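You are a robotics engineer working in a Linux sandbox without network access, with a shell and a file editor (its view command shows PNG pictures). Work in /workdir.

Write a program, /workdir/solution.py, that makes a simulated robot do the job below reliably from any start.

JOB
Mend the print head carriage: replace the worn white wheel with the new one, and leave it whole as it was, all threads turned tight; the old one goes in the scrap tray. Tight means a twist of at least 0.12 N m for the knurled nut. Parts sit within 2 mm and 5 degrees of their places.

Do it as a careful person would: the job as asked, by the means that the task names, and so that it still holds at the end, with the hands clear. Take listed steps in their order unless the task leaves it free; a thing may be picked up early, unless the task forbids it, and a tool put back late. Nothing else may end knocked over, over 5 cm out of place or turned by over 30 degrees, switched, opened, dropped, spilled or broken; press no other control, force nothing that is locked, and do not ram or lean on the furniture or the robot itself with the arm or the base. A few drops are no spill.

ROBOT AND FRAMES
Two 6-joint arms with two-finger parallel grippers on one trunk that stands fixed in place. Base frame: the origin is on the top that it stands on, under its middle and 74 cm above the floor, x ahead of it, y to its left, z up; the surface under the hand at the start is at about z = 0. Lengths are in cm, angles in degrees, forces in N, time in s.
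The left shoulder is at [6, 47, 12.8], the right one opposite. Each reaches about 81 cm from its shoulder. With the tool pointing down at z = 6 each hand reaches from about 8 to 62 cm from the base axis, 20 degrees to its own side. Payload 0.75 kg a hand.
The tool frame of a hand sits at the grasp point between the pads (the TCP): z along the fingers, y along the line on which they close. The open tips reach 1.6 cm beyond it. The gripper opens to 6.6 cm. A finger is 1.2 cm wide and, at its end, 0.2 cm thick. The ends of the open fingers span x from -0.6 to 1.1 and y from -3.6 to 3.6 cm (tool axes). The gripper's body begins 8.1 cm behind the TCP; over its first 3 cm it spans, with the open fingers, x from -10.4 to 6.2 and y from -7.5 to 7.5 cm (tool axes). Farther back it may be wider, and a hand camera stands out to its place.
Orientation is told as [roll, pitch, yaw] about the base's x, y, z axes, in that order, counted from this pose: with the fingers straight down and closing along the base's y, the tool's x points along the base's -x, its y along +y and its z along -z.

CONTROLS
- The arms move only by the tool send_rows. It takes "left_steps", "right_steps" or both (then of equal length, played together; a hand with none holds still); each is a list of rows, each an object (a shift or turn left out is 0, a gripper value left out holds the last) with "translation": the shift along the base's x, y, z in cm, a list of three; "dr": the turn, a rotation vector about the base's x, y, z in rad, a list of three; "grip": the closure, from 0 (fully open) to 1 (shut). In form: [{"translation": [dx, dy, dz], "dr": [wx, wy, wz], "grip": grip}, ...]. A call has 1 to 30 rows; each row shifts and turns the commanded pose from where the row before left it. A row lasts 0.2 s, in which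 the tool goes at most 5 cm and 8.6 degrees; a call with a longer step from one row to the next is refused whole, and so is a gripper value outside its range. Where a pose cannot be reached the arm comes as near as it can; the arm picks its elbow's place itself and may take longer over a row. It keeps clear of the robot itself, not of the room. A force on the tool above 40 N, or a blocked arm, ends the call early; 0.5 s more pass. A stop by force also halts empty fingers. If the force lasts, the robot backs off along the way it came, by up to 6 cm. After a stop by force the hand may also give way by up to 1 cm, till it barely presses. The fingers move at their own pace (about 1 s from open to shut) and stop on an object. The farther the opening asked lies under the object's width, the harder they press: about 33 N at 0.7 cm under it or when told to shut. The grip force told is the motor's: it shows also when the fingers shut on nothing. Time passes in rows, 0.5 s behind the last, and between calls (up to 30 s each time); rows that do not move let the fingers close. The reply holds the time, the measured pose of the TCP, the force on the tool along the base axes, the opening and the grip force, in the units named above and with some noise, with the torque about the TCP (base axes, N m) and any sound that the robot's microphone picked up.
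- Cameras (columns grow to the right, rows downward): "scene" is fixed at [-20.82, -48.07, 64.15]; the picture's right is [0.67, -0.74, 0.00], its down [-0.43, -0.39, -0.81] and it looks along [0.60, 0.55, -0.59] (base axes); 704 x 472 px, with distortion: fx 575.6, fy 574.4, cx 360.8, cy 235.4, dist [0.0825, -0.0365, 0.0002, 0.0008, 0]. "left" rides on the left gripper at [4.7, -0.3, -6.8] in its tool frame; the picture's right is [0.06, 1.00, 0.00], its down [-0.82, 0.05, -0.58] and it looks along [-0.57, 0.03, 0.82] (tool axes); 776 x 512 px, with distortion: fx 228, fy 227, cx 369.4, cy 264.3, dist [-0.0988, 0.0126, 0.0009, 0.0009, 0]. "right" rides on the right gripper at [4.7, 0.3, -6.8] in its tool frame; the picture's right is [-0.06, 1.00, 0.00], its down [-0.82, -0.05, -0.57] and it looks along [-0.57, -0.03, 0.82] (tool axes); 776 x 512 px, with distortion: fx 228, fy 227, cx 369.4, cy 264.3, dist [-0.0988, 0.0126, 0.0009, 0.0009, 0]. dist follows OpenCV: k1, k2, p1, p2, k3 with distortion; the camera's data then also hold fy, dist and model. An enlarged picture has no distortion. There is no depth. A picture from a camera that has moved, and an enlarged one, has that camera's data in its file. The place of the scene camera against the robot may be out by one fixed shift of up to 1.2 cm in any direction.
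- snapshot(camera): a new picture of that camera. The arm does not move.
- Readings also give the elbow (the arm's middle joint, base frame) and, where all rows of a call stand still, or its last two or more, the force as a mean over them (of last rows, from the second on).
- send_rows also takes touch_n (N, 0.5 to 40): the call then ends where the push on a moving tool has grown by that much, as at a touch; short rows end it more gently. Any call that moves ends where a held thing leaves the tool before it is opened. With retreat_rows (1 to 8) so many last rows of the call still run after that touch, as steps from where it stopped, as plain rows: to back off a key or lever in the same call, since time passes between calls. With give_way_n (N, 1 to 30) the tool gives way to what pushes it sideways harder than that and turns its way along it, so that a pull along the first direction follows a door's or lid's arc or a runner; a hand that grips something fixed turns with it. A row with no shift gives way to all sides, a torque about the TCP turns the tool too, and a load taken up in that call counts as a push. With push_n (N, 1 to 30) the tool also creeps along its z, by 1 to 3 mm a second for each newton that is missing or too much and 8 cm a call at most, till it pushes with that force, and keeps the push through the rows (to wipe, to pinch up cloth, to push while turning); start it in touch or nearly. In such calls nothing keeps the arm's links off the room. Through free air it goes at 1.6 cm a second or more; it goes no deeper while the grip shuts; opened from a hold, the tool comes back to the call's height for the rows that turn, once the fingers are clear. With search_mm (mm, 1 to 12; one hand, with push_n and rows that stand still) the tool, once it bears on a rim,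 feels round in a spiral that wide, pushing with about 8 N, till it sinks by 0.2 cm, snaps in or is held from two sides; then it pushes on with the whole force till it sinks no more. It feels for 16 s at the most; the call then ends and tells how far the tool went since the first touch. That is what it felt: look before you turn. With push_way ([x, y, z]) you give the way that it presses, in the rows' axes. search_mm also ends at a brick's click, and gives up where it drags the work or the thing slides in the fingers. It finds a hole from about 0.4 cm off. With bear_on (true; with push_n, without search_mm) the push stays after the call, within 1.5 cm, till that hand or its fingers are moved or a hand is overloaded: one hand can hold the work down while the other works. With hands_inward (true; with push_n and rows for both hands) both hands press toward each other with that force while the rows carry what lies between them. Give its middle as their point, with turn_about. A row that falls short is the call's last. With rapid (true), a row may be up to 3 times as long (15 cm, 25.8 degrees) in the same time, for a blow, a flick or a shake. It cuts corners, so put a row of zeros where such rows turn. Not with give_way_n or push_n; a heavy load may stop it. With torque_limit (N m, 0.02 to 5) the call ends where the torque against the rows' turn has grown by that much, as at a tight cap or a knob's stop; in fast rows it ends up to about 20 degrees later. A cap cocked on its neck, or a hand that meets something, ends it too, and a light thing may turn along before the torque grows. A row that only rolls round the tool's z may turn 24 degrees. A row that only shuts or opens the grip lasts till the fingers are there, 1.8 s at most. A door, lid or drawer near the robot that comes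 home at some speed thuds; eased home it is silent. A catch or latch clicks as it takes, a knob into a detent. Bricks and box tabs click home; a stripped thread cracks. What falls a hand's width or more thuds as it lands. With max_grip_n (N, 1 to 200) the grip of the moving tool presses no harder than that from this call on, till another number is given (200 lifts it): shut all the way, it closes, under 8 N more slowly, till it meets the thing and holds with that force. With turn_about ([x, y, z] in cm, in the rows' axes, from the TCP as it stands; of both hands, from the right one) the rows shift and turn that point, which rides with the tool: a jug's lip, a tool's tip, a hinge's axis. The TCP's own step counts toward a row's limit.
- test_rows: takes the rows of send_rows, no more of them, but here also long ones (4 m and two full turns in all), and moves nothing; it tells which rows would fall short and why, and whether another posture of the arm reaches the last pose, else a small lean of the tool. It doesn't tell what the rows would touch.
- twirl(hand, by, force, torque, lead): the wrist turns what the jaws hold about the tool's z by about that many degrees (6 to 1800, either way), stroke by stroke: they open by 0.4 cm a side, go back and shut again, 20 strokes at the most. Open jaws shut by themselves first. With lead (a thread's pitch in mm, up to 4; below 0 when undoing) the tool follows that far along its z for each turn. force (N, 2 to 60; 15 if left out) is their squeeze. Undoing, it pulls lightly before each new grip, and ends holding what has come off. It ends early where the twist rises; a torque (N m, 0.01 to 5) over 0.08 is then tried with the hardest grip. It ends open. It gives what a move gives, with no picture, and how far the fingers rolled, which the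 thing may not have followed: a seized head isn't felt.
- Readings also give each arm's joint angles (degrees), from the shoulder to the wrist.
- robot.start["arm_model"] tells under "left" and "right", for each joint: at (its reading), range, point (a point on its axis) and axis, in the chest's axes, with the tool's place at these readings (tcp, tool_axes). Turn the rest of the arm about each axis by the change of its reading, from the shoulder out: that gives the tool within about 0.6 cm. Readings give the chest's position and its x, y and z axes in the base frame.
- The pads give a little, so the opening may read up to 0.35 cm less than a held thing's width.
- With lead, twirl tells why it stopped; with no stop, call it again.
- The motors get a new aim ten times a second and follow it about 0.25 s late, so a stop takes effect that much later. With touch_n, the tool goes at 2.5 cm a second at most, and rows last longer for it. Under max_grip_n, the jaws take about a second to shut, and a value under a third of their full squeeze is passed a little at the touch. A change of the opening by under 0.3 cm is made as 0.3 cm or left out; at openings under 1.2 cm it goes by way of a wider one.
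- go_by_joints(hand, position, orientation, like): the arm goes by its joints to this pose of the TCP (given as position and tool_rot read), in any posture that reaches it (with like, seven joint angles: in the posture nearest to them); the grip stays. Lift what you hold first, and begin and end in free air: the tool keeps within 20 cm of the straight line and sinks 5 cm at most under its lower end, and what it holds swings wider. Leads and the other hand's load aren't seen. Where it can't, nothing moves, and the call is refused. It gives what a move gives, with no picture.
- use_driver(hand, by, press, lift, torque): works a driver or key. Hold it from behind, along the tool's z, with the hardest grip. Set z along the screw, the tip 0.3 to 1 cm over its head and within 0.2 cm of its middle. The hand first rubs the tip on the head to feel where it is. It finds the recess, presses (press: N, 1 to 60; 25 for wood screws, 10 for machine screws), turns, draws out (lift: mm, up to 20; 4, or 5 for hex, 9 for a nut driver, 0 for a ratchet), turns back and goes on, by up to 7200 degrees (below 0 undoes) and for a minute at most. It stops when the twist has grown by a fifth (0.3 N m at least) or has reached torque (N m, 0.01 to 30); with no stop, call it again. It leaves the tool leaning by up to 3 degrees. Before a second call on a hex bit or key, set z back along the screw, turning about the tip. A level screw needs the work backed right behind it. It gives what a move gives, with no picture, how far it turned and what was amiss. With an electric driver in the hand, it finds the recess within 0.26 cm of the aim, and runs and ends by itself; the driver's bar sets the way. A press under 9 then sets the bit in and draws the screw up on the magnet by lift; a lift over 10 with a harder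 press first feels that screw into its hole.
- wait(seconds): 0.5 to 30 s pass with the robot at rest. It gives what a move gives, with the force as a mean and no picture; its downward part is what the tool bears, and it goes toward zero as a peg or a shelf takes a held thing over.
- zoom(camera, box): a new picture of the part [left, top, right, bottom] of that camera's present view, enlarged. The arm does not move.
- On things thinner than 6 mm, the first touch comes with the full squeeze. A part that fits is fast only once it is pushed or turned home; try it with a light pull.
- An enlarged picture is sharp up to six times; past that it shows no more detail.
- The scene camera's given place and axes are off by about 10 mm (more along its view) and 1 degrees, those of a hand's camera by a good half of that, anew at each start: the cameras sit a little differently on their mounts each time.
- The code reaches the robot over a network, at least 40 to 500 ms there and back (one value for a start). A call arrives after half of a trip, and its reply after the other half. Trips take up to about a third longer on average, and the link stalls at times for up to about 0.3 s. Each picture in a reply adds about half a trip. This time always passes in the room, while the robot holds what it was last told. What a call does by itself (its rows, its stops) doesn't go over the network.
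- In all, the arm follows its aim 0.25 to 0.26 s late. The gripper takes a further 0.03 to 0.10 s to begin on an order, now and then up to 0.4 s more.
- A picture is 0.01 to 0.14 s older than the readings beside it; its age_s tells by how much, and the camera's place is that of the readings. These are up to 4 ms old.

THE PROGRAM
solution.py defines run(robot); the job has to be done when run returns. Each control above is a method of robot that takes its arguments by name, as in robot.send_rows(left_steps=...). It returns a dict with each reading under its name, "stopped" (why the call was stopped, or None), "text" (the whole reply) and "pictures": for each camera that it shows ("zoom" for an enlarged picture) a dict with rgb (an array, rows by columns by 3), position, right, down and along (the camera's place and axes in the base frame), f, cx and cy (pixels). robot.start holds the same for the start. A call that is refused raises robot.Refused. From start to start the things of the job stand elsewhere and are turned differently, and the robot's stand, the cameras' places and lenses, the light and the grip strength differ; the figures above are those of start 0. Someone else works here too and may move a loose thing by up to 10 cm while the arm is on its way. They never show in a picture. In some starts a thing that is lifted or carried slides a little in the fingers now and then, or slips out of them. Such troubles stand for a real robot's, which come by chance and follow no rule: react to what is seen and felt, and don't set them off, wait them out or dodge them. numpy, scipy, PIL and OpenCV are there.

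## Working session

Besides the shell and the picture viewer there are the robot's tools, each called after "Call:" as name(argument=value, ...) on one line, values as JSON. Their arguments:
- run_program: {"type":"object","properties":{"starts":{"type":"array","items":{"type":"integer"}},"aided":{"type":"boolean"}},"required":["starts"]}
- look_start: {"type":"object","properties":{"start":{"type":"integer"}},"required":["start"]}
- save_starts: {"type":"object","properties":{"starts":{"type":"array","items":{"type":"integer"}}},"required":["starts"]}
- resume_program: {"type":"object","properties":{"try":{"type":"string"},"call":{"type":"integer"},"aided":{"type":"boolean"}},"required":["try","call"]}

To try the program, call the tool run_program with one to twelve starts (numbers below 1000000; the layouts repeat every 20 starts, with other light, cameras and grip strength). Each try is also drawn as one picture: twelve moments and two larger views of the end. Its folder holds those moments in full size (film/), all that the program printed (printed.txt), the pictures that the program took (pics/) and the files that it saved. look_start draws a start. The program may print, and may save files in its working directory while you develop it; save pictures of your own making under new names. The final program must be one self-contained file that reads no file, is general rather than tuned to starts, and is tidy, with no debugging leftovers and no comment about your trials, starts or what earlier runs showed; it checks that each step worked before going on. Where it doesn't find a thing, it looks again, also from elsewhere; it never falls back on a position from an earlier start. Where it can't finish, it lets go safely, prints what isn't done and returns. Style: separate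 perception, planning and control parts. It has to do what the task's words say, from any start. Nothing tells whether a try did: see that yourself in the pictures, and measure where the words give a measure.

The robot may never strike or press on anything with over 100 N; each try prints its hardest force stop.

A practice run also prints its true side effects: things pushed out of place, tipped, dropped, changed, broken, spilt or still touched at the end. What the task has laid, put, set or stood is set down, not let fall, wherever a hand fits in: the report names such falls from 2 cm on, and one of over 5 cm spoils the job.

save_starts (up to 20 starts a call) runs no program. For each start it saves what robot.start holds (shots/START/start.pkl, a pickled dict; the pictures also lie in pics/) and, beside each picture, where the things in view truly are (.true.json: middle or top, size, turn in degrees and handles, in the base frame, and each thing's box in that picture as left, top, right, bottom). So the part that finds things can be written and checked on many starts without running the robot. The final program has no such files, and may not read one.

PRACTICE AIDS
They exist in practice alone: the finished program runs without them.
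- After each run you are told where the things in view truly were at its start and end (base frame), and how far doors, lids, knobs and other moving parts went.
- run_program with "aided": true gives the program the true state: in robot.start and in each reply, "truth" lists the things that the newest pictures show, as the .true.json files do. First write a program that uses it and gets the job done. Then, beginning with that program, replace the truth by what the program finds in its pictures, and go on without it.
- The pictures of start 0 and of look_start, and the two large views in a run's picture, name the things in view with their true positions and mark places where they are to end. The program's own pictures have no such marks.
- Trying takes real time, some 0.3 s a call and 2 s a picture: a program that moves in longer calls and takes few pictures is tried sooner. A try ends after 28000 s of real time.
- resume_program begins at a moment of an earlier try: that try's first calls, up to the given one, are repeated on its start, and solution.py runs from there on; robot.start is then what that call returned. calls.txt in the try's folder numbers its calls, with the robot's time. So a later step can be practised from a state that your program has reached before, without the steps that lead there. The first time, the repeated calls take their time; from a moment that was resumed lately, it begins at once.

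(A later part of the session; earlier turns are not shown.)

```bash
# ----------------------------------------------------------------------------

WRIST_END = 165.0


class Job:
    def __init__(self, robot):
        self.bench = Bench()
        self.eyes = Eyes(self.bench)
        self.arms = [Arm(robot, "left"), Arm(robot, "right")]
        self.arm = None

    # -- getting about

    def sideways(self, arm, x, y, z):
        return tool_pose((x, y if arm.side == "left" else -y, z), 0)

    def park(self, arm):
        goal = self.sideways(arm, 17, 35, 27)
        arm.move(*(self.bench.route(arm, arm.pose, goal) if self.bench.cradle is not None else [goal]), step=4)

    def use(self, arm):
        """Bring this arm into play, and the other one out of its way."""
        if self.arm not in (None, arm):
            self.park(self.arm)
        self.arm = arm
        return arm

    def best_arm(self, *places):
        """The arm that reaches all these places best, and its spare reach."""
        spares = {arm: min(arm.spare_reach(tool_pose(place, 0)) for place in places) for arm in self.arms}
        best = max(self.arms, key=lambda arm: min(spares[arm], 4.0) + 0.01 * spares[arm] + 0.5 * (arm is self.arm))
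        return best, spares[best]

    def travel(self, goal):
        arm = self.arm
        reply = arm.move(*self.bench.route(arm, arm.pose, arm.within_reach(goal, 1.0)), step=3.0)
        if reply["stopped"]:
            raise Mishap("the arm was stopped on its way: %s" % reply["stopped"])

    # -- surveying

    def survey(self):
        """Calibrate both arms, find the assembly, and map the table."""
        tops = []
        self.park(self.arms[1])
        for arm in self.arms:
            self.use(arm)
            mount_fit, met, views = None, False, []
            for x, y in ((25, 19), (16, 19), (35, 14), (25, 8), (30, 30)):
                if met and mount_fit.share > 0.75 and len(views) >= 3:
                    break
                arm.move(self.sideways(arm, x, y, 29), step=4)
                if not views:
                    arm.gains = white_balance(arm.snapshot())
                if mount_fit is None or mount_fit.share < 0.88:
                    arm.open_to(4.0)
                    fit = self.eyes.fit_fingers(arm)
                    arm.open_to(6.6)
                    if mount_fit is None or fit.share > mount_fit.share:
                        mount_fit, arm.mount = fit, inverse(fit.pose)
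                views.append((arm.snapshot(), arm.joints))
                met = met or self.eyes.meet_assembly(arm, self.eyes.top_view(arm, views[-1][0]))
            if not met:
                raise Mishap("the %s hand does not find the carriage" % arm.side)
            hand = self.eyes.hand_solids(arm)
            tops += [(arm, TopView(view, arm.pose_at(joints) @ arm.mount, 0.5, hand)) for view, joints in views]
        self.read_map(tops)

    def read_map(self, tops):
        bench = self.bench
        trays = [tray for tray in (spot_tray(top) for _, top in tops) if tray is not None]
        if trays:
            middle = np.median([tray[:3, 3] for tray in trays], axis=0)
            bench.tray = min(trays, key=lambda tray: length(tray[:3, 3] - middle))
        spots = [patch.middle for _, top in tops for patch in spot_parts(top, WHEELS) if patch.area < 6.5]
        votes = [sum(length(spot - other) < 2 for other in spots) - 0.1 * length(spot - bench.cradle[:2, 3]) for spot in spots]
        bench.spare.state, bench.spare.local = ON_TABLE, make_pose((*spots[int(np.argmax(votes))], 0))
        bench.map_table([top for _, top in tops])
        #DEV
        note('map', bench.cradle[:3, 3], heading(bench.cradle), 'tray', bench.tray[:2, 3], 'wheel', bench.spare.local[:2, 3], np.array(spots).round(1).tolist())
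        show_map(bench)
        #END

    # -- handling

    def above(self, pose, height):
        return make_pose((0, 0, height)) @ pose

    def shut_on(self, part, **options):
        arm = self.arm
        arm.rest()
        arm.open_to(0, **options)
        #DEV
        note('shut', part.name, arm.opening, arm.reading('grasp_force'))
        #END
        if abs(arm.opening - part.kind.width + 0.1) > 0.3:
            arm.open_to(part.gape)
            raise Mishap("the fingers did not close on " + part.name)

    def hold(self, part):
        """Note that the part is now in the fingers, between their middles."""
        local = inverse(self.arm.pose) @ self.bench.pose_of(part)
        if part.kind.round:
            local[:3, :3] = local[:3, :3] @ about_z(wrap(heading(local) - 180))
        local[1, 3] = 0
        part.state, part.local = IN_HAND, local

    def check_held(self, part):
        if abs(self.arm.opening - part.kind.width + 0.1) > 0.3:
            part.state, part.local = LOST, self.arm.pose @ part.local
            raise Mishap(part.name + " slipped out of the fingers")

    def reach_for(self, part, wrist=None):
        """Bring the open fingers round a part that is on the carriage."""
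        arm, bench = self.arm, self.bench
        poses = [bench.pose_of(part) @ grip for grip in part.grips()]
        pose, _ = bench.best_pose(arm, poses, part, assembly=False, wrist=wrist)
        grip = inverse(bench.pose_of(part)) @ pose
        hover = make_pose((*pose[:2, 3], 13.0), pose[:3, :3])
        self.travel(hover)
        arm.open_to(part.gape)
        view = self.eyes.inspect(arm)
        if part.kind.seat != WHEEL_SEAT and not self.eyes.gauge_seated(arm, view, part):
            raise Mishap(part.name + " is not on the carriage")
        goal = bench.carriage @ part.seat(part.local[2, 3]) @ grip
        arm.settle(make_pose((*goal[:2, 3], 12.6), goal[:3, :3]), 0.12, 3)
        arm.move(goal, step=0.6)
        arm.settle(goal, 0.07)
        return grip

    def centre_on_nut(self, nut, within=0.1):
        arm = self.arm
        goal = tool_pose(carry(self.bench.carriage, (*STUDS[nut.stud], nut.local[2, 3] + nut.kind.tips + FINGER_REACH)),
                         tool_yaw(arm.pose))
        arm.settle(goal, within, 4)

    def unscrew(self, nut):
        """Turn a nut until it has run off its thread; ends with the fingers open round it."""
        arm = self.arm
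        self.reach_for(nut, wrist=150)
        for strokes in (4, 3, 1, 1, 1, 1, 1, 1):
            before = nut.local[2, 3]
            for _ in range(strokes):
                arm.roll_to(WRIST_END)
                self.centre_on_nut(nut)
                arm.open_to(0)
                arm.roll_to(-WRIST_END)
                #DEV
                note('undo', arm.opening, arm.reply['stopped'], truth_near(arm.reply, self.bench.pose_of(nut)))
                #END
                arm.open_to(nut.gape)
                nut.local = nut.seat(min(nut.local[2, 3] + 0.073, NUT_SEAT + 0.47))
            if not self.eyes.gauge_seated(arm, self.eyes.inspect(arm), nut):
                raise Mishap(nut.name + " is no longer on its stud")
            if strokes < 4 and nut.local[2, 3] > NUT_SEAT + 0.38:
                self.centre_on_nut(nut, 0.07)
                return
        raise Mishap(nut.name + " does not come loose")

    def draw_off(self, part):
        """Shut the fingers and draw a part up off its studs."""
        arm, bench = self.arm, self.bench
        self.shut_on(part)
        start, height = arm.pose, part.local[2, 3]
        self.hold(part)
        arm.slide(self.above(start, 0.5), 0.25)
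        view = self.eyes.inspect(arm)
        #DEV
        note('lifted', deg(gap_between(start, arm.pose)), truth_near(arm.reply, arm.pose @ part.local))
        #END
        arm.slide(self.above(start, STUD_TOP + 0.7 - height))
        view = self.eyes.inspect(arm)
        self.check_held(part)
        self.eyes.gauge_held(arm, view, part)

    def lay_down(self, part, places, state=ON_TABLE):
        """Set the held part down at one of these poses, let go and rise."""
        arm, bench = self.arm, self.bench
        poses = [place @ make_pose(rotation=about_z(yaw)) @ inverse(part.local)
                 for place in places for yaw in (range(0, 360, 15) if part.kind.round else [0])]
        goal, room = bench.best_pose(arm, [arm.within_reach(pose) for pose in poses], part)
        #DEV
        note('lay', part.name, goal[:3, 3], tool_yaw(goal), lean(goal), 'room', room)
        #END
        self.travel(self.above(goal, 3.0))
        self.check_held(part)
        arm.settle(self.above(goal, 1.2), 0.2, 3)
        arm.move(self.above(goal, -0.7), step=0.3, free=False)
        #DEV
        note('down', deg(gap_between(goal, arm.pose)), truth_near(arm.reply, arm.pose @ part.local))
        #END
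        arm.rest()
        pose = arm.pose @ part.local
        arm.open_to(part.gape)
        part.state, part.local = state, make_pose((*pose[:2, 3], places[0][2, 3]), about_z(heading(pose)))
        arm.move(self.above(arm.pose, 4.0), step=1.0)

    def set_aside(self, part, arms=None):
        place = next(self.bench.free_places(part, arms or [self.arm]), None)
        if place is None:
            raise Mishap("there is no room on the table for " + part.name)
        self.lay_down(part, [place])
        if not self.eyes.examine(self.arm, part, part.local[:3, 3], part.kind.radius + 2.5):
            raise Mishap(part.name + " does not stand where it was put")

    def pick_up(self, part):
        arm, bench = self.arm, self.bench
        goal, room = bench.best_pose(arm, [part.local @ grip for grip in part.grips()], part)
        self.travel(self.above(goal, 4.5))
        arm.open_to(part.gape + 0.6)
        if not self.eyes.examine(arm, part, part.local[:3, 3], part.kind.radius + 2.5):
            raise Mishap(part.name + " is not where it was")
        level = make_pose(part.local[:3, 3], about_z(heading(part.local)))
        goal, room = bench.best_pose(arm, [level @ grip for grip in part.grips()], part)
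        arm.move(self.above(goal, 2.0), step=1.0)
        arm.settle(self.above(goal, 2.0), 0.15, 3)
        arm.move(goal, step=0.5)
        arm.settle(goal, 0.07)
        self.shut_on(part)
        self.hold(part)
        arm.move(self.above(arm.pose, 2.5), step=0.8)
        self.check_held(part)

    def thread_on(self, part, depth, wrist=None):
        """Bring the held part over its studs and lead it down to this height."""
        arm, bench = self.arm, self.bench
        yaws = range(0, 360, 15) if part.kind.round else [0]

        def tool_at(height, yaw):
            return bench.carriage @ part.seat(height) @ make_pose(rotation=about_z(yaw)) @ inverse(part.local)

        poses = [tool_at(STUD_TOP + 1.0, yaw) for yaw in yaws]
        pose, _ = bench.best_pose(arm, poses, part, assembly=False, wrist=wrist)
        yaw = next(yaw for yaw, other in zip(yaws, poses) if other is pose)
        self.travel(self.above(pose, 0.8))
        arm.settle(pose, 0.2, 3)
        for attempt in range(8):
            self.check_held(part)
            view = self.eyes.inspect(arm)
            if not self.eyes.gauge_held(arm, view, part):
                raise Mishap(part.name + " is not seen in the fingers")
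            left = arm.settle(tool_at(STUD_TOP + 0.25, yaw), 0.05, 10)
            #DEV
            note('over', deg(gap_between(tool_at(STUD_TOP + 0.25, yaw), arm.pose)), truth_near(arm.reply, arm.pose @ part.local))
            #END
            for height in (-0.1, -0.4, -0.55):
                arm.follow([tool_at(STUD_TOP + height, yaw)], lead=0.85, free=False)
                #DEV
                note('  in', deg(gap_between(tool_at(STUD_TOP, yaw), arm.pose)), truth_near(arm.reply, arm.pose @ part.local))
                #END
            if arm.pose[2, 3] < tool_at(STUD_TOP - 0.3, yaw)[2, 3]:
                break
            #DEV
            self.eyes.gauge_held(arm, self.eyes.inspect(arm), part)
            #END
            arm.move(tool_at(STUD_TOP + 0.6, yaw), step=0.4)
        else:
            raise Mishap(part.name + " does not go onto the carriage")
        arm.slide(tool_at(depth - 0.15, yaw))
        #DEV
        note('  end', deg(gap_between(tool_at(depth, yaw), arm.pose)), truth_near(arm.reply, arm.pose @ part.local))
        #END
        arm.rest()
        arm.open_to(part.gape)
        part.state, part.local = ON_CARRIAGE, part.seat(depth)

    def rise(self):
        pose = self.arm.pose
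        self.arm.move(make_pose((*pose[:2, 3], 13.0), pose[:3, :3]), step=0.8)

    def screw_down(self, nut):
        arm = self.arm
        if not self.eyes.gauge_seated(arm, self.eyes.inspect(arm), nut):
            raise Mishap(nut.name + " is not on its stud")
        for stroke in range(10):
            arm.roll_to(-WRIST_END)
            self.centre_on_nut(nut)
            arm.open_to(0, max_grip_n=200)
            slow = stroke >= 5
            if slow:
                for k in range(33):
                    arm.roll_to(arm.joints[5] + 10, step=5)
                    #DEV
                    note('   t', arm.joints[5], arm.raw[5], arm.reading('moment'), truth_near(arm.reply, self.bench.pose_of(nut)), arm.reply.get('sound'))
                    #END
            else:
                arm.roll_to(WRIST_END, torque_limit=0.15)
            #DEV
            note('do', arm.opening, arm.joints[5], arm.reply['stopped'], arm.reading('moment'), truth_near(arm.reply, self.bench.pose_of(nut)))
            #END
            arm.open_to(nut.gape)
            nut.local = nut.seat(max(nut.local[2, 3] - 0.073, NUT_SEAT))
            if stroke in (2, 6):
                self.eyes.gauge_seated(arm, self.eyes.inspect(arm), nut)
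            if stroke == 6:
                break
        self.rise()

    # -- the steps

    def stud_place(self, part, height=12.5):
        return carry(self.bench.carriage @ part.seat(height), (0, 0, 0))

    def take_off_nut(self, nut):
        self.use(self.best_arm(self.stud_place(nut))[0])
        self.unscrew(nut)
        self.draw_off(nut)
        self.set_aside(nut)

    def take_off_brace(self):
        brace = self.bench.brace
        self.use(self.best_arm(self.stud_place(brace))[0])
        self.reach_for(brace)
        self.draw_off(brace)
        self.set_aside(brace)

    def find_worn_wheel(self):
        arm, bench = self.arm, self.bench
        self.travel(bench.cradle @ tool_pose((-4, 0, 15), 0))
        arm.open_to(6.6)
        view = self.eyes.inspect(arm)
        to_camera = inverse(arm.camera)
        lights = [tyre_lightness(view, to_camera @ bench.pose_of(wheel),
                                 self.eyes.hand_solids(arm) + placed(bench.scenery(without=wheel), to_camera))
                  for wheel in bench.wheels]
        #DEV
        note('lights', np.array(lights))
        #END
        worn = bench.wheels[int(np.argmax(lights))]
        worn.name, worn.kind = "the worn wheel", WORN_WHEELS
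        bench.spare.stud = worn.stud
        self.worn = worn

    def scrap_worn_wheel(self):
        bench, worn = self.bench, self.worn
        arm = max(self.arms, key=lambda arm: min(arm.spare_reach(tool_pose(self.stud_place(worn), 0)) - 1.5,
                                                 arm.spare_reach(tool_pose((*bench.tray[:2, 3], 2.5), 0)) + 6))
        self.use(arm)
        self.reach_for(worn, wrist=arm.wrist_at(bench.cradle @ tool_pose((0, 0, 0), 0)))
        self.draw_off(worn)
        self.lay_down(worn, [bench.tray @ make_pose((0, 0, TRAY_FLOOR))], IN_TRAY)

    def put_on(self, part):
        arm, spare = self.best_arm(self.stud_place(part), (*part.local[:2, 3], 2.0))
        self.use(arm)
        self.pick_up(part)
        if part.kind is NUTS:
            self.thread_on(part, NUT_SEAT + 0.47, wrist=-150)
            self.screw_down(part)
        else:
            self.thread_on(part, part.kind.seat, wrist=arm.wrist_at(self.bench.cradle @ tool_pose((0, 0, 0), 0)))
            self.rise()
            self.eyes.gauge_seated(arm, self.eyes.inspect(arm), part)

    def steps(self):
        bench = self.bench
        return [self.survey, *[lambda nut=nut: self.take_off_nut(nut) for nut in bench.nuts], self.take_off_brace,
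                self.find_worn_wheel, self.scrap_worn_wheel,
                *[lambda part=part: self.put_on(part) for part in (bench.spare, bench.brace, *bench.nuts)],
                lambda: self.park(self.arm)]
E
cat > dev/hooks.py <<'E'
import pickle,base64,zlib,traceback
np.set_printoptions(precision=2,suppress=True,linewidth=200)
class Log:
    def __init__(s,robot): s.r=robot; s.start=robot.start; s.Refused=robot.Refused; s.calls=[]; s.n=0; s.t=0
    def __getattr__(s,name):
        if name.startswith('__'): raise AttributeError(name)
        def f(**k):
            r=getattr(s.r,name)(**k); s.n+=1; s.t=r.get('time',s.t)
            s.calls.append((s.n,name,k,{a:b for a,b in r.items() if a not in('pictures','text')})); return r
        return f
    def save(s): pickle.dump(({a:b for a,b in s.start.items() if a!='pictures'},s.calls),open('log.pkl','wb'))
def draw(v):
    im=np.ascontiguousarray(v.rgb.clip(0,255).astype(np.uint8)[:,:,::-1])
    for px,n,off,hit in v.marks:
        for p,h in zip(px,hit): cv2.circle(im,tuple(np.round(p*16).astype(int)),12,(0,255,0) if h else (255,0,255),-1,cv2.LINE_AA,4)
    return im
NOTES=[]; ROBOT=[None]
def note(*a,view=None):
    r=ROBOT[0]; line='%d %.0fs '%(r.n,r.t)+' '.join('%.2f'%x if isinstance(x,(float,np.floating)) else str(x) for x in a)
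    NOTES.append(line); open('notes.txt','a').write(line+'\n')
    if view is not None:
        view.tag=getattr(view,'tag',None) or 'v%04d_%s.jpg'%(r.n,a[0].split()[0]); cv2.imwrite(view.tag,draw(view))
def deg(g): return np.r_[g[:3]*10,np.degrees(g[3:])].round(1)
def show_map(b):
    im=np.zeros(GRID.shape[:2]+(3,),np.uint8); im[b.bare]=(110,150,180)
    for x,y,z in b.tops(np.array([30,0]),99): cv2.circle(im,(int((y+50)/CELL),int(x/CELL)),1,(255-int(z*9),0,int(z*9)),-1)
    cv2.imwrite('map%04d.png'%ROBOT[0].n,im[::-1,::-1])
def truth_near(reply,pose):
    t=reply.get('truth')
    if not t: return ''
    t=t if isinstance(t,list) else sum(t.values(),[])
    t=[x for x in t if x['name'] in('wheel','worn white wheel','knurled nut','wheel brace')]
    if not t: return ''
    x=min(t,key=lambda x:length(np.array(x['centre'])-pose[:3,3]-[0,0,.6]))
    return '<%s %s y%s t%s>'%(x['name'][-5:],x['centre'],x['yaw'],x['tilt'])
def freeze(job):
    b=job.bench; P=lambda p:dict(vars(p),kind=[NUTS,WHEELS,WORN_WHEELS,BRACES].index(p.kind))
    return dict(parts=[P(p) for p in b.parts],bench={k:getattr(b,k) for k in('cradle','carriage','tray','bare','clutter')},
      arms=[dict({k:v for k,v in vars(a).items() if k not in('robot','reply','lens','chain')},chain=vars(a.chain),lens=dict(a.lens,rgb=a.lens['rgb'].shape)) for a in job.arms],
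      arm=job.arms.index(job.arm) if job.arm else None,worn=b.parts.index(job.worn) if getattr(job,'worn',None) else None,n=ROBOT[0].n)
def thaw(d,robot):
    job=Job.__new__(Job); job.bench=b=Bench(); job.eyes=Eyes(b); vars(b).update(d['bench']); job.arms=[]
    for p,v in zip(b.parts,d['parts']): vars(p).update(v,kind=[NUTS,WHEELS,WORN_WHEELS,BRACES][v['kind']])
    for v in d['arms']:
        a=Arm.__new__(Arm); vars(a).update(v); a.chain=Kinematics.__new__(Kinematics); vars(a.chain).update(v['chain']); a.lens['rgb']=np.zeros(v['lens']['rgb'],np.uint8); a.robot=robot; job.arms.append(a)
        if a.side+'_position' in robot.start: a.note(robot.start)
    job.arm=job.arms[d['arm']] if d['arm'] is not None else None; job.worn=b.parts[d['worn']] if d['worn'] is not None else None; robot.n=d['n']
    return job
STATE=None; FIRST=0; LAST=99
def run(robot):
    robot=ROBOT[0]=Log(robot)
    try:
        job=thaw(pickle.loads(zlib.decompress(base64.b64decode(STATE))),robot) if STATE else Job(robot)
        for k,step in enumerate(job.steps()):
            if not FIRST<=k<=LAST: continue
            if k: open('state%02d.txt'%k,'wb').write(base64.b64encode(zlib.compress(pickle.dumps(freeze(job)))))
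            note('=== step',k); step()
        note('=== done'); print('done',robot.t)
    except Exception as e:
        note(traceback.format_exc()); print('step',k,repr(e))
    finally: robot.save()
E
python3 dev/build.py dev; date
```

```text
1486 lines
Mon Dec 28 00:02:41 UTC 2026
```

Call:
run_program(starts=[5,40], aided=true)

```text
start 5: the program ran to its end; ended at 32 s after 33 calls; force stops 0; side effects: none; picture: runs/010_start5/film.png
truly, at the start (base frame, cm): wheel middle [32.5, -9.0, 0.5], turned -155.0 degrees; wheel middle [27.0, 2.6, 6.0], turned -90.0 degrees; wheel middle [27.0, -2.6, 6.0], turned -90.0 degrees; wheel brace middle [24.0, 0.0, 7.4], turned -90.0 degrees; knurled nut middle [21.0, 0.0, 9.1], turned -90.0 degrees; knurled nut middle [27.0, 2.6, 9.1], turned -90.0 degrees; knurled nut middle [27.0, -2.6, 9.1], turned -90.0 degrees; worn white wheel middle [21.0, 0.0, 6.0], turned -90.0 degrees; scrap top [25.4, 12.3, 0.4], turned 172.0 degrees; scrap tray middle [25.4, 12.3, 1.1], turned 172.0 degrees; carriage leaflet middle [52.0, 4.7, 13.3], turned -81.0 degrees; spare print head middle [24.0, 0.0, 5.3], turned -90.0 degrees; motor pinion middle [29.0, -37.0, 0.7], turned -90.0 degrees; belt pulley middle [36.5, -37.5, 0.7], turned -90.0 degrees; double gear middle [21.0, -36.0, 1.2], turned -90.0 degrees; output gear middle [30.0, -45.0, 2.0], turned -90.0 degrees
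truly, at the end (base frame, cm): wheel middle [32.5, -9.0, 0.5], turned -155.0 degrees; wheel middle [27.0, 2.6, 6.0], turned -90.0 degrees; wheel middle [27.0, -2.6, 6.0], turned -90.0 degrees; wheel brace middle [24.0, 0.0, 7.4], turned -90.0 degrees; knurled nut middle [21.0, 0.0, 9.1], turned -90.0 degrees; knurled nut middle [27.0, 2.6, 9.1], turned -90.0 degrees; knurled nut middle [27.0, -2.6, 9.1], turned -90.0 degrees; worn white wheel middle [21.0, 0.0, 6.0], turned -90.0 degrees; scrap top [25.4, 12.3, 0.4], turned 172.0 degrees; spare print head middle [24.0, 0.0, 5.3], turned -90.0 degrees; scrap tray middle [25.4, 12.3, 1.1], turned 172.0 degrees; carriage leaflet middle [52.0, 4.7, 13.3], turned -81.0 degrees; double gear middle [21.0, -36.0, 1.2], turned -90.0 degrees; motor pinion middle [29.0, -37.0, 0.7], turned -90.0 degrees; belt pulley middle [36.5, -37.5, 0.7], turned -90.0 degrees
truly, parts that move: motor shaft turns from 0 (shut) to 360 (open) degrees: -0 at the start, -0 to -0 on the way, -0 at the end
step 1 Refused('row 1 steps farther than a row can; nothing moved')

start 40: the program ran to its end; ended at 47 s after 42 calls; force stops 0; side effects: cr nut0 is still touched; picture: runs/010_start40/film.png
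truly, at the start (base frame, cm): wheel middle [22.4, -24.5, 0.5], turned 137.0 degrees; wheel middle [27.0, -7.4, 6.0], turned -90.0 degrees; wheel middle [27.0, -12.6, 6.0], turned -90.0 degrees; wheel brace middle [24.0, -10.0, 7.4], turned -90.0 degrees; knurled nut middle [21.0, -10.0, 9.1], turned -90.0 degrees; knurled nut middle [27.0, -7.4, 9.1], turned -90.0 degrees; knurled nut middle [27.0, -12.6, 9.1], turned -90.0 degrees; worn white wheel middle [21.0, -10.0, 6.0], turned -90.0 degrees; scrap top [37.1, -7.6, 0.4], turned 36.0 degrees; spare print head middle [24.0, -10.0, 5.3], turned -90.0 degrees; motor pinion middle [29.0, -47.0, 0.7], turned -90.0 degrees; belt pulley middle [36.5, -47.5, 0.7], turned -90.0 degrees; double gear middle [21.0, -46.0, 1.2], turned -90.0 degrees; scrap tray middle [37.1, -7.6, 1.1], turned 36.0 degrees; output gear middle [30.0, -55.0, 2.0], turned -90.0 degrees; double gear middle [21.0, -55.0, 1.2], turned -90.0 degrees
truly, at the end (base frame, cm): wheel middle [22.4, -24.5, 0.5], turned 137.0 degrees; wheel middle [27.0, -7.4, 6.0], turned -90.0 degrees; wheel middle [27.0, -12.6, 6.0], turned -90.0 degrees; wheel brace middle [24.0, -10.0, 7.4], turned -90.0 degrees; knurled nut middle [21.0, -10.0, 9.1], turned -90.0 degrees; knurled nut middle [27.0, -7.4, 9.1], turned -90.0 degrees; knurled nut middle [27.0, -12.6, 9.1], turned -90.0 degrees; worn white wheel middle [21.0, -10.0, 6.0], turned -90.0 degrees; scrap top [37.1, -7.6, 0.4], turned 36.0 degrees; spare print head middle [24.0, -10.0, 5.3], turned -90.0 degrees; scrap tray middle [37.1, -7.6, 1.1], turned 36.0 degrees; carriage leaflet middle [56.8, 0.9, 13.3], turned -92.0 degrees; double gear middle [21.0, -46.0, 1.2], turned -90.0 degrees; motor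 pinion middle [29.0, -47.0, 0.7], turned -90.0 degrees; belt pulley middle [36.5, -47.5, 0.7], turned -90.0 degrees
truly, parts that move: motor shaft turns from 0 (shut) to 360 (open) degrees: -0 at the start, -0 to -0 on the way, -0 at the end
step 1 Refused('row 1 steps farther than a row can; nothing moved')
```

```bash
cd /workdir && ls && wc -l src/* dev/*.py && cat src/00_head.py src/10_model.py
```

```text
dev
pics
runs
shots
solution.py
src
start0
view
    76 src/00_head.py
    95 src/10_model.py
   220 src/20_fit.py
   127 src/25_find.py
   156 src/30_bench.py
   220 src/40_arm.py
   165 src/45_eyes.py
   365 src/50_job.py
    27 dev/an1.py
    18 dev/an2.py
    31 dev/an3.py
    17 dev/an4.py
    24 dev/ba0.py
    72 dev/ba1.py
    12 dev/build.py
    48 dev/e1.py
    36 dev/e2.py
    17 dev/e3.py
     7 dev/e4.py
    36 dev/ebase.py
    35 dev/exp1.py
    17 dev/exp2.py
    14 dev/exp_head.py
    61 dev/hooks.py
    32 dev/kin.py
    12 dev/lib.py
     8 dev/list.py
    16 dev/model0.py
     8 dev/mont.py
    12 dev/plot.py
     9 dev/t_he.py
    20 dev/t_top.py
     9 dev/truth.py
  2022 total
import collections
import copy

import cv2
import numpy as np
from scipy.spatial import ConvexHull
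from scipy.spatial.transform import Rotation


# ----------------------------------------------------------------------------
# Geometry (lengths in cm; a pose is a 4 x 4 matrix)
# ----------------------------------------------------------------------------

def make_pose(position=(0, 0, 0), rotation=None):
    pose = np.eye(4)
    pose[:3, 3] = position
    if rotation is not None:
        pose[:3, :3] = rotation
    return pose


def turn(vector):
    """Rotation matrix of a rotation vector (rad)."""
    return cv2.Rodrigues(np.array(vector, float))[0]


def turn_vector(rotation):
    return Rotation.from_matrix(rotation).as_rotvec()


def about_z(degrees):
    return turn([0, 0, np.radians(degrees)])


def inverse(pose):
    return make_pose(-pose[:3, :3].T @ pose[:3, 3], pose[:3, :3].T)


def carry(pose, points):
    return np.asarray(points, float) @ pose[:3, :3].T + pose[:3, 3]


def gap_between(start, goal):
    """Shift and rotation vector that lead from one pose to another."""
    return np.r_[goal[:3, 3] - start[:3, 3], turn_vector(goal[:3, :3] @ start[:3, :3].T)]


def length(vector):
    return float(np.linalg.norm(vector))


def wrap(degrees, period=360.0):
    return (degrees + period / 2) % period - period / 2


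def heading(pose):
    """Direction of a pose's x axis about the vertical, in degrees."""
    return float(np.degrees(np.arctan2(pose[1, 0], pose[0, 0])))


def lean(pose):
    """Angle between a pose's z axis and the vertical line, in degrees."""
    return float(np.degrees(np.arccos(min(1.0, abs(pose[2, 2])))))



POINTING_DOWN = np.diag([-1.0, 1.0, -1.0])


def tool_pose(position, yaw):
    """Pose of a tool that points straight down."""
    return make_pose(position, about_z(yaw) @ POINTING_DOWN)


def tool_yaw(pose):
    return wrap(heading(pose) + 180)

# ----------------------------------------------------------------------------
# Shapes of the things of the job
# ----------------------------------------------------------------------------

TABLE, ORANGE, TEAL, RED, METAL, BLACK, UNKNOWN = range(7)
PAINT_COLOURS = {TABLE: (180, 150, 110), ORANGE: (195, 110, 25), TEAL: (20, 115, 115), RED: (165, 25, 35),
                 METAL: (140, 143, 148), BLACK: (30, 30, 32), UNKNOWN: (100, 100, 100)}


class Solid:
    """A convex piece of one paint. The outline of a traced one is used for fitting."""

    def __init__(self, corners, paint, traced=True):
        self.corners, self.paint, self.traced = np.array(corners, float), paint, traced
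        self.faces = np.unique(np.round(ConvexHull(self.corners).equations, 6), axis=0)

    def placed(self, pose, **changes):
        twin = copy.copy(self)
        normals = self.faces[:, :3] @ pose[:3, :3].T
        twin.corners = carry(pose, self.corners)
        twin.faces = np.c_[normals, self.faces[:, 3] - normals @ pose[:3, 3]]
        vars(twin).update(changes)
        return twin


def placed(solids, pose, **changes):
    return [solid.placed(pose, **changes) for solid in solids]


def corners_of(solids):
    return np.concatenate([solid.corners for solid in solids])


def block(xs, ys, zs, paint, traced=True):
    return Solid([(x, y, z) for x in xs for y in ys for z in zs], paint, traced)


def circle(radius, height, count=32, at=(0, 0)):
    angles = np.arange(count) * 2 * np.pi / count
    return np.c_[at[0] + radius * np.cos(angles), at[1] + radius * np.sin(angles), np.full(count, height)]


def drum(profile, paint, at=(0, 0), traced=True):
    """A round piece, given as (radius, height) pairs."""
    return Solid(np.concatenate([circle(r, z, at=at) for r, z in profile]), paint, traced)


# Each part's frame has its origin at the middle of its underside. The cradle and the
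# carriage share an origin on the table; x runs from the single stud to the pair.
STUDS = np.array([(-3.0, 0.0), (3.0, -2.6), (3.0, 2.6)])
STUD_TOP, WHEEL_SEAT, BRACE_SEAT, NUT_SEAT = 9.5, 5.5, 6.52, 8.38
WHEEL_RADIUS, WHEEL_HEIGHT = 1.2, 1.02
NUT_RADIUS, NUT_HEIGHT, NUT_HEAD = 1.03, 1.42, 0.57
BRACE_HEIGHT, BRACE_BAR, BRACE_WIDTH = 1.85, 0.9, 1.58

CRADLE = [block((-5.8, 5.8), (-6.19, 6.19), (0, 0.43), ORANGE)] + [
    piece for a in (-1, 1) for b in (-1, 1) for piece in (
        block((a * 3.45, a * 5.01), (b * 3.03, b * 4.6), (0.43, 4.39), ORANGE),
        block((a * 4.48, a * 5.01), (b * 3.03, b * 4.6), (4.39, 5.02), ORANGE),
        block((a * 3.45, a * 5.01), (b * 4.07, b * 4.6), (4.39, 5.02), ORANGE))]
CARRIAGE = [block((-4.35, 4.35), (-3.94, 3.94), (4.39, 4.76), METAL),
            block((-4.4, 3.0), (-2.3, 2.3), (1.1, 4.39), UNKNOWN, traced=False)] + [
    drum(profile, METAL, stud) for stud in STUDS
    for profile in ([(0.47, 4.76), (0.47, WHEEL_SEAT)], [(0.25, WHEEL_SEAT), (0.25, 9.35), (0.15, STUD_TOP)])]
WHEEL_PROFILE = [(0.94, 0), (WHEEL_RADIUS, 0.24), (WHEEL_RADIUS, 0.77), (0.94, WHEEL_HEIGHT)]
WHEEL = [drum(WHEEL_PROFILE, BLACK)]
WORN_WHEEL = [drum(WHEEL_PROFILE, METAL)]
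NUT = [drum([(0.58, 0), (0.58, NUT_HEAD)], RED), drum([(NUT_RADIUS, NUT_HEAD), (NUT_RADIUS, NUT_HEIGHT)], RED)]
BRACE = [block((-2.4, 3.0), (-0.79, 0.79), (BRACE_BAR, 1.83), TEAL),
         block((2.21, 3.79), (-1.98, 1.98), (BRACE_BAR, 1.83), TEAL)] + [
    drum(profile, TEAL, stud) for stud in STUDS
    for profile in ([(0.51, 0), (0.51, 0.84)], [(0.905, 0.84), (0.905, BRACE_HEIGHT)])]

TRAY_SIDES, TRAY_FLOOR, TRAY_RIM = (11.0, 8.5), 0.4, 2.2

FINGER_REACH = 1.6
FINGER_END = [(x, y, FINGER_REACH) for x in (-0.17, 0.833) for y in (-0.007, 0.164)]
FINGER_MIDDLE = [(x, y, -1.5) for x in (-1.27, 1.423) for y in (0.301, 1.584)]
FINGER_ROOT = [(x, y, -4.8) for x in (-2.5, 2.1) for y in (0.55, 4.5)]
FINGER = [Solid(FINGER_END + FINGER_MIDDLE, BLACK), Solid(FINGER_MIDDLE + FINGER_ROOT, BLACK, traced=False)]


Kind = collections.namedtuple("Kind", "solids paints width height radius tips seat round")
NUTS = Kind(NUT, (RED,), 2 * NUT_RADIUS, NUT_HEIGHT, NUT_RADIUS, 0.5, NUT_SEAT, True)
WHEELS = Kind(WHEEL, (BLACK, METAL), 2 * WHEEL_RADIUS, WHEEL_HEIGHT, WHEEL_RADIUS, 0.15, WHEEL_SEAT, True)
WORN_WHEELS = WHEELS._replace(solids=WORN_WHEEL)
BRACES = Kind(BRACE, (TEAL,), BRACE_WIDTH, BRACE_HEIGHT, 4.9, 0.7, BRACE_SEAT, False)


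def fingers(opening):
    """Both fingers in the tool's frame."""
    return [solid for side in (-1, 1)
            for solid in placed(FINGER, make_pose((0, side * opening / 2, 0), np.diag([1.0, side, 1.0])))]
```

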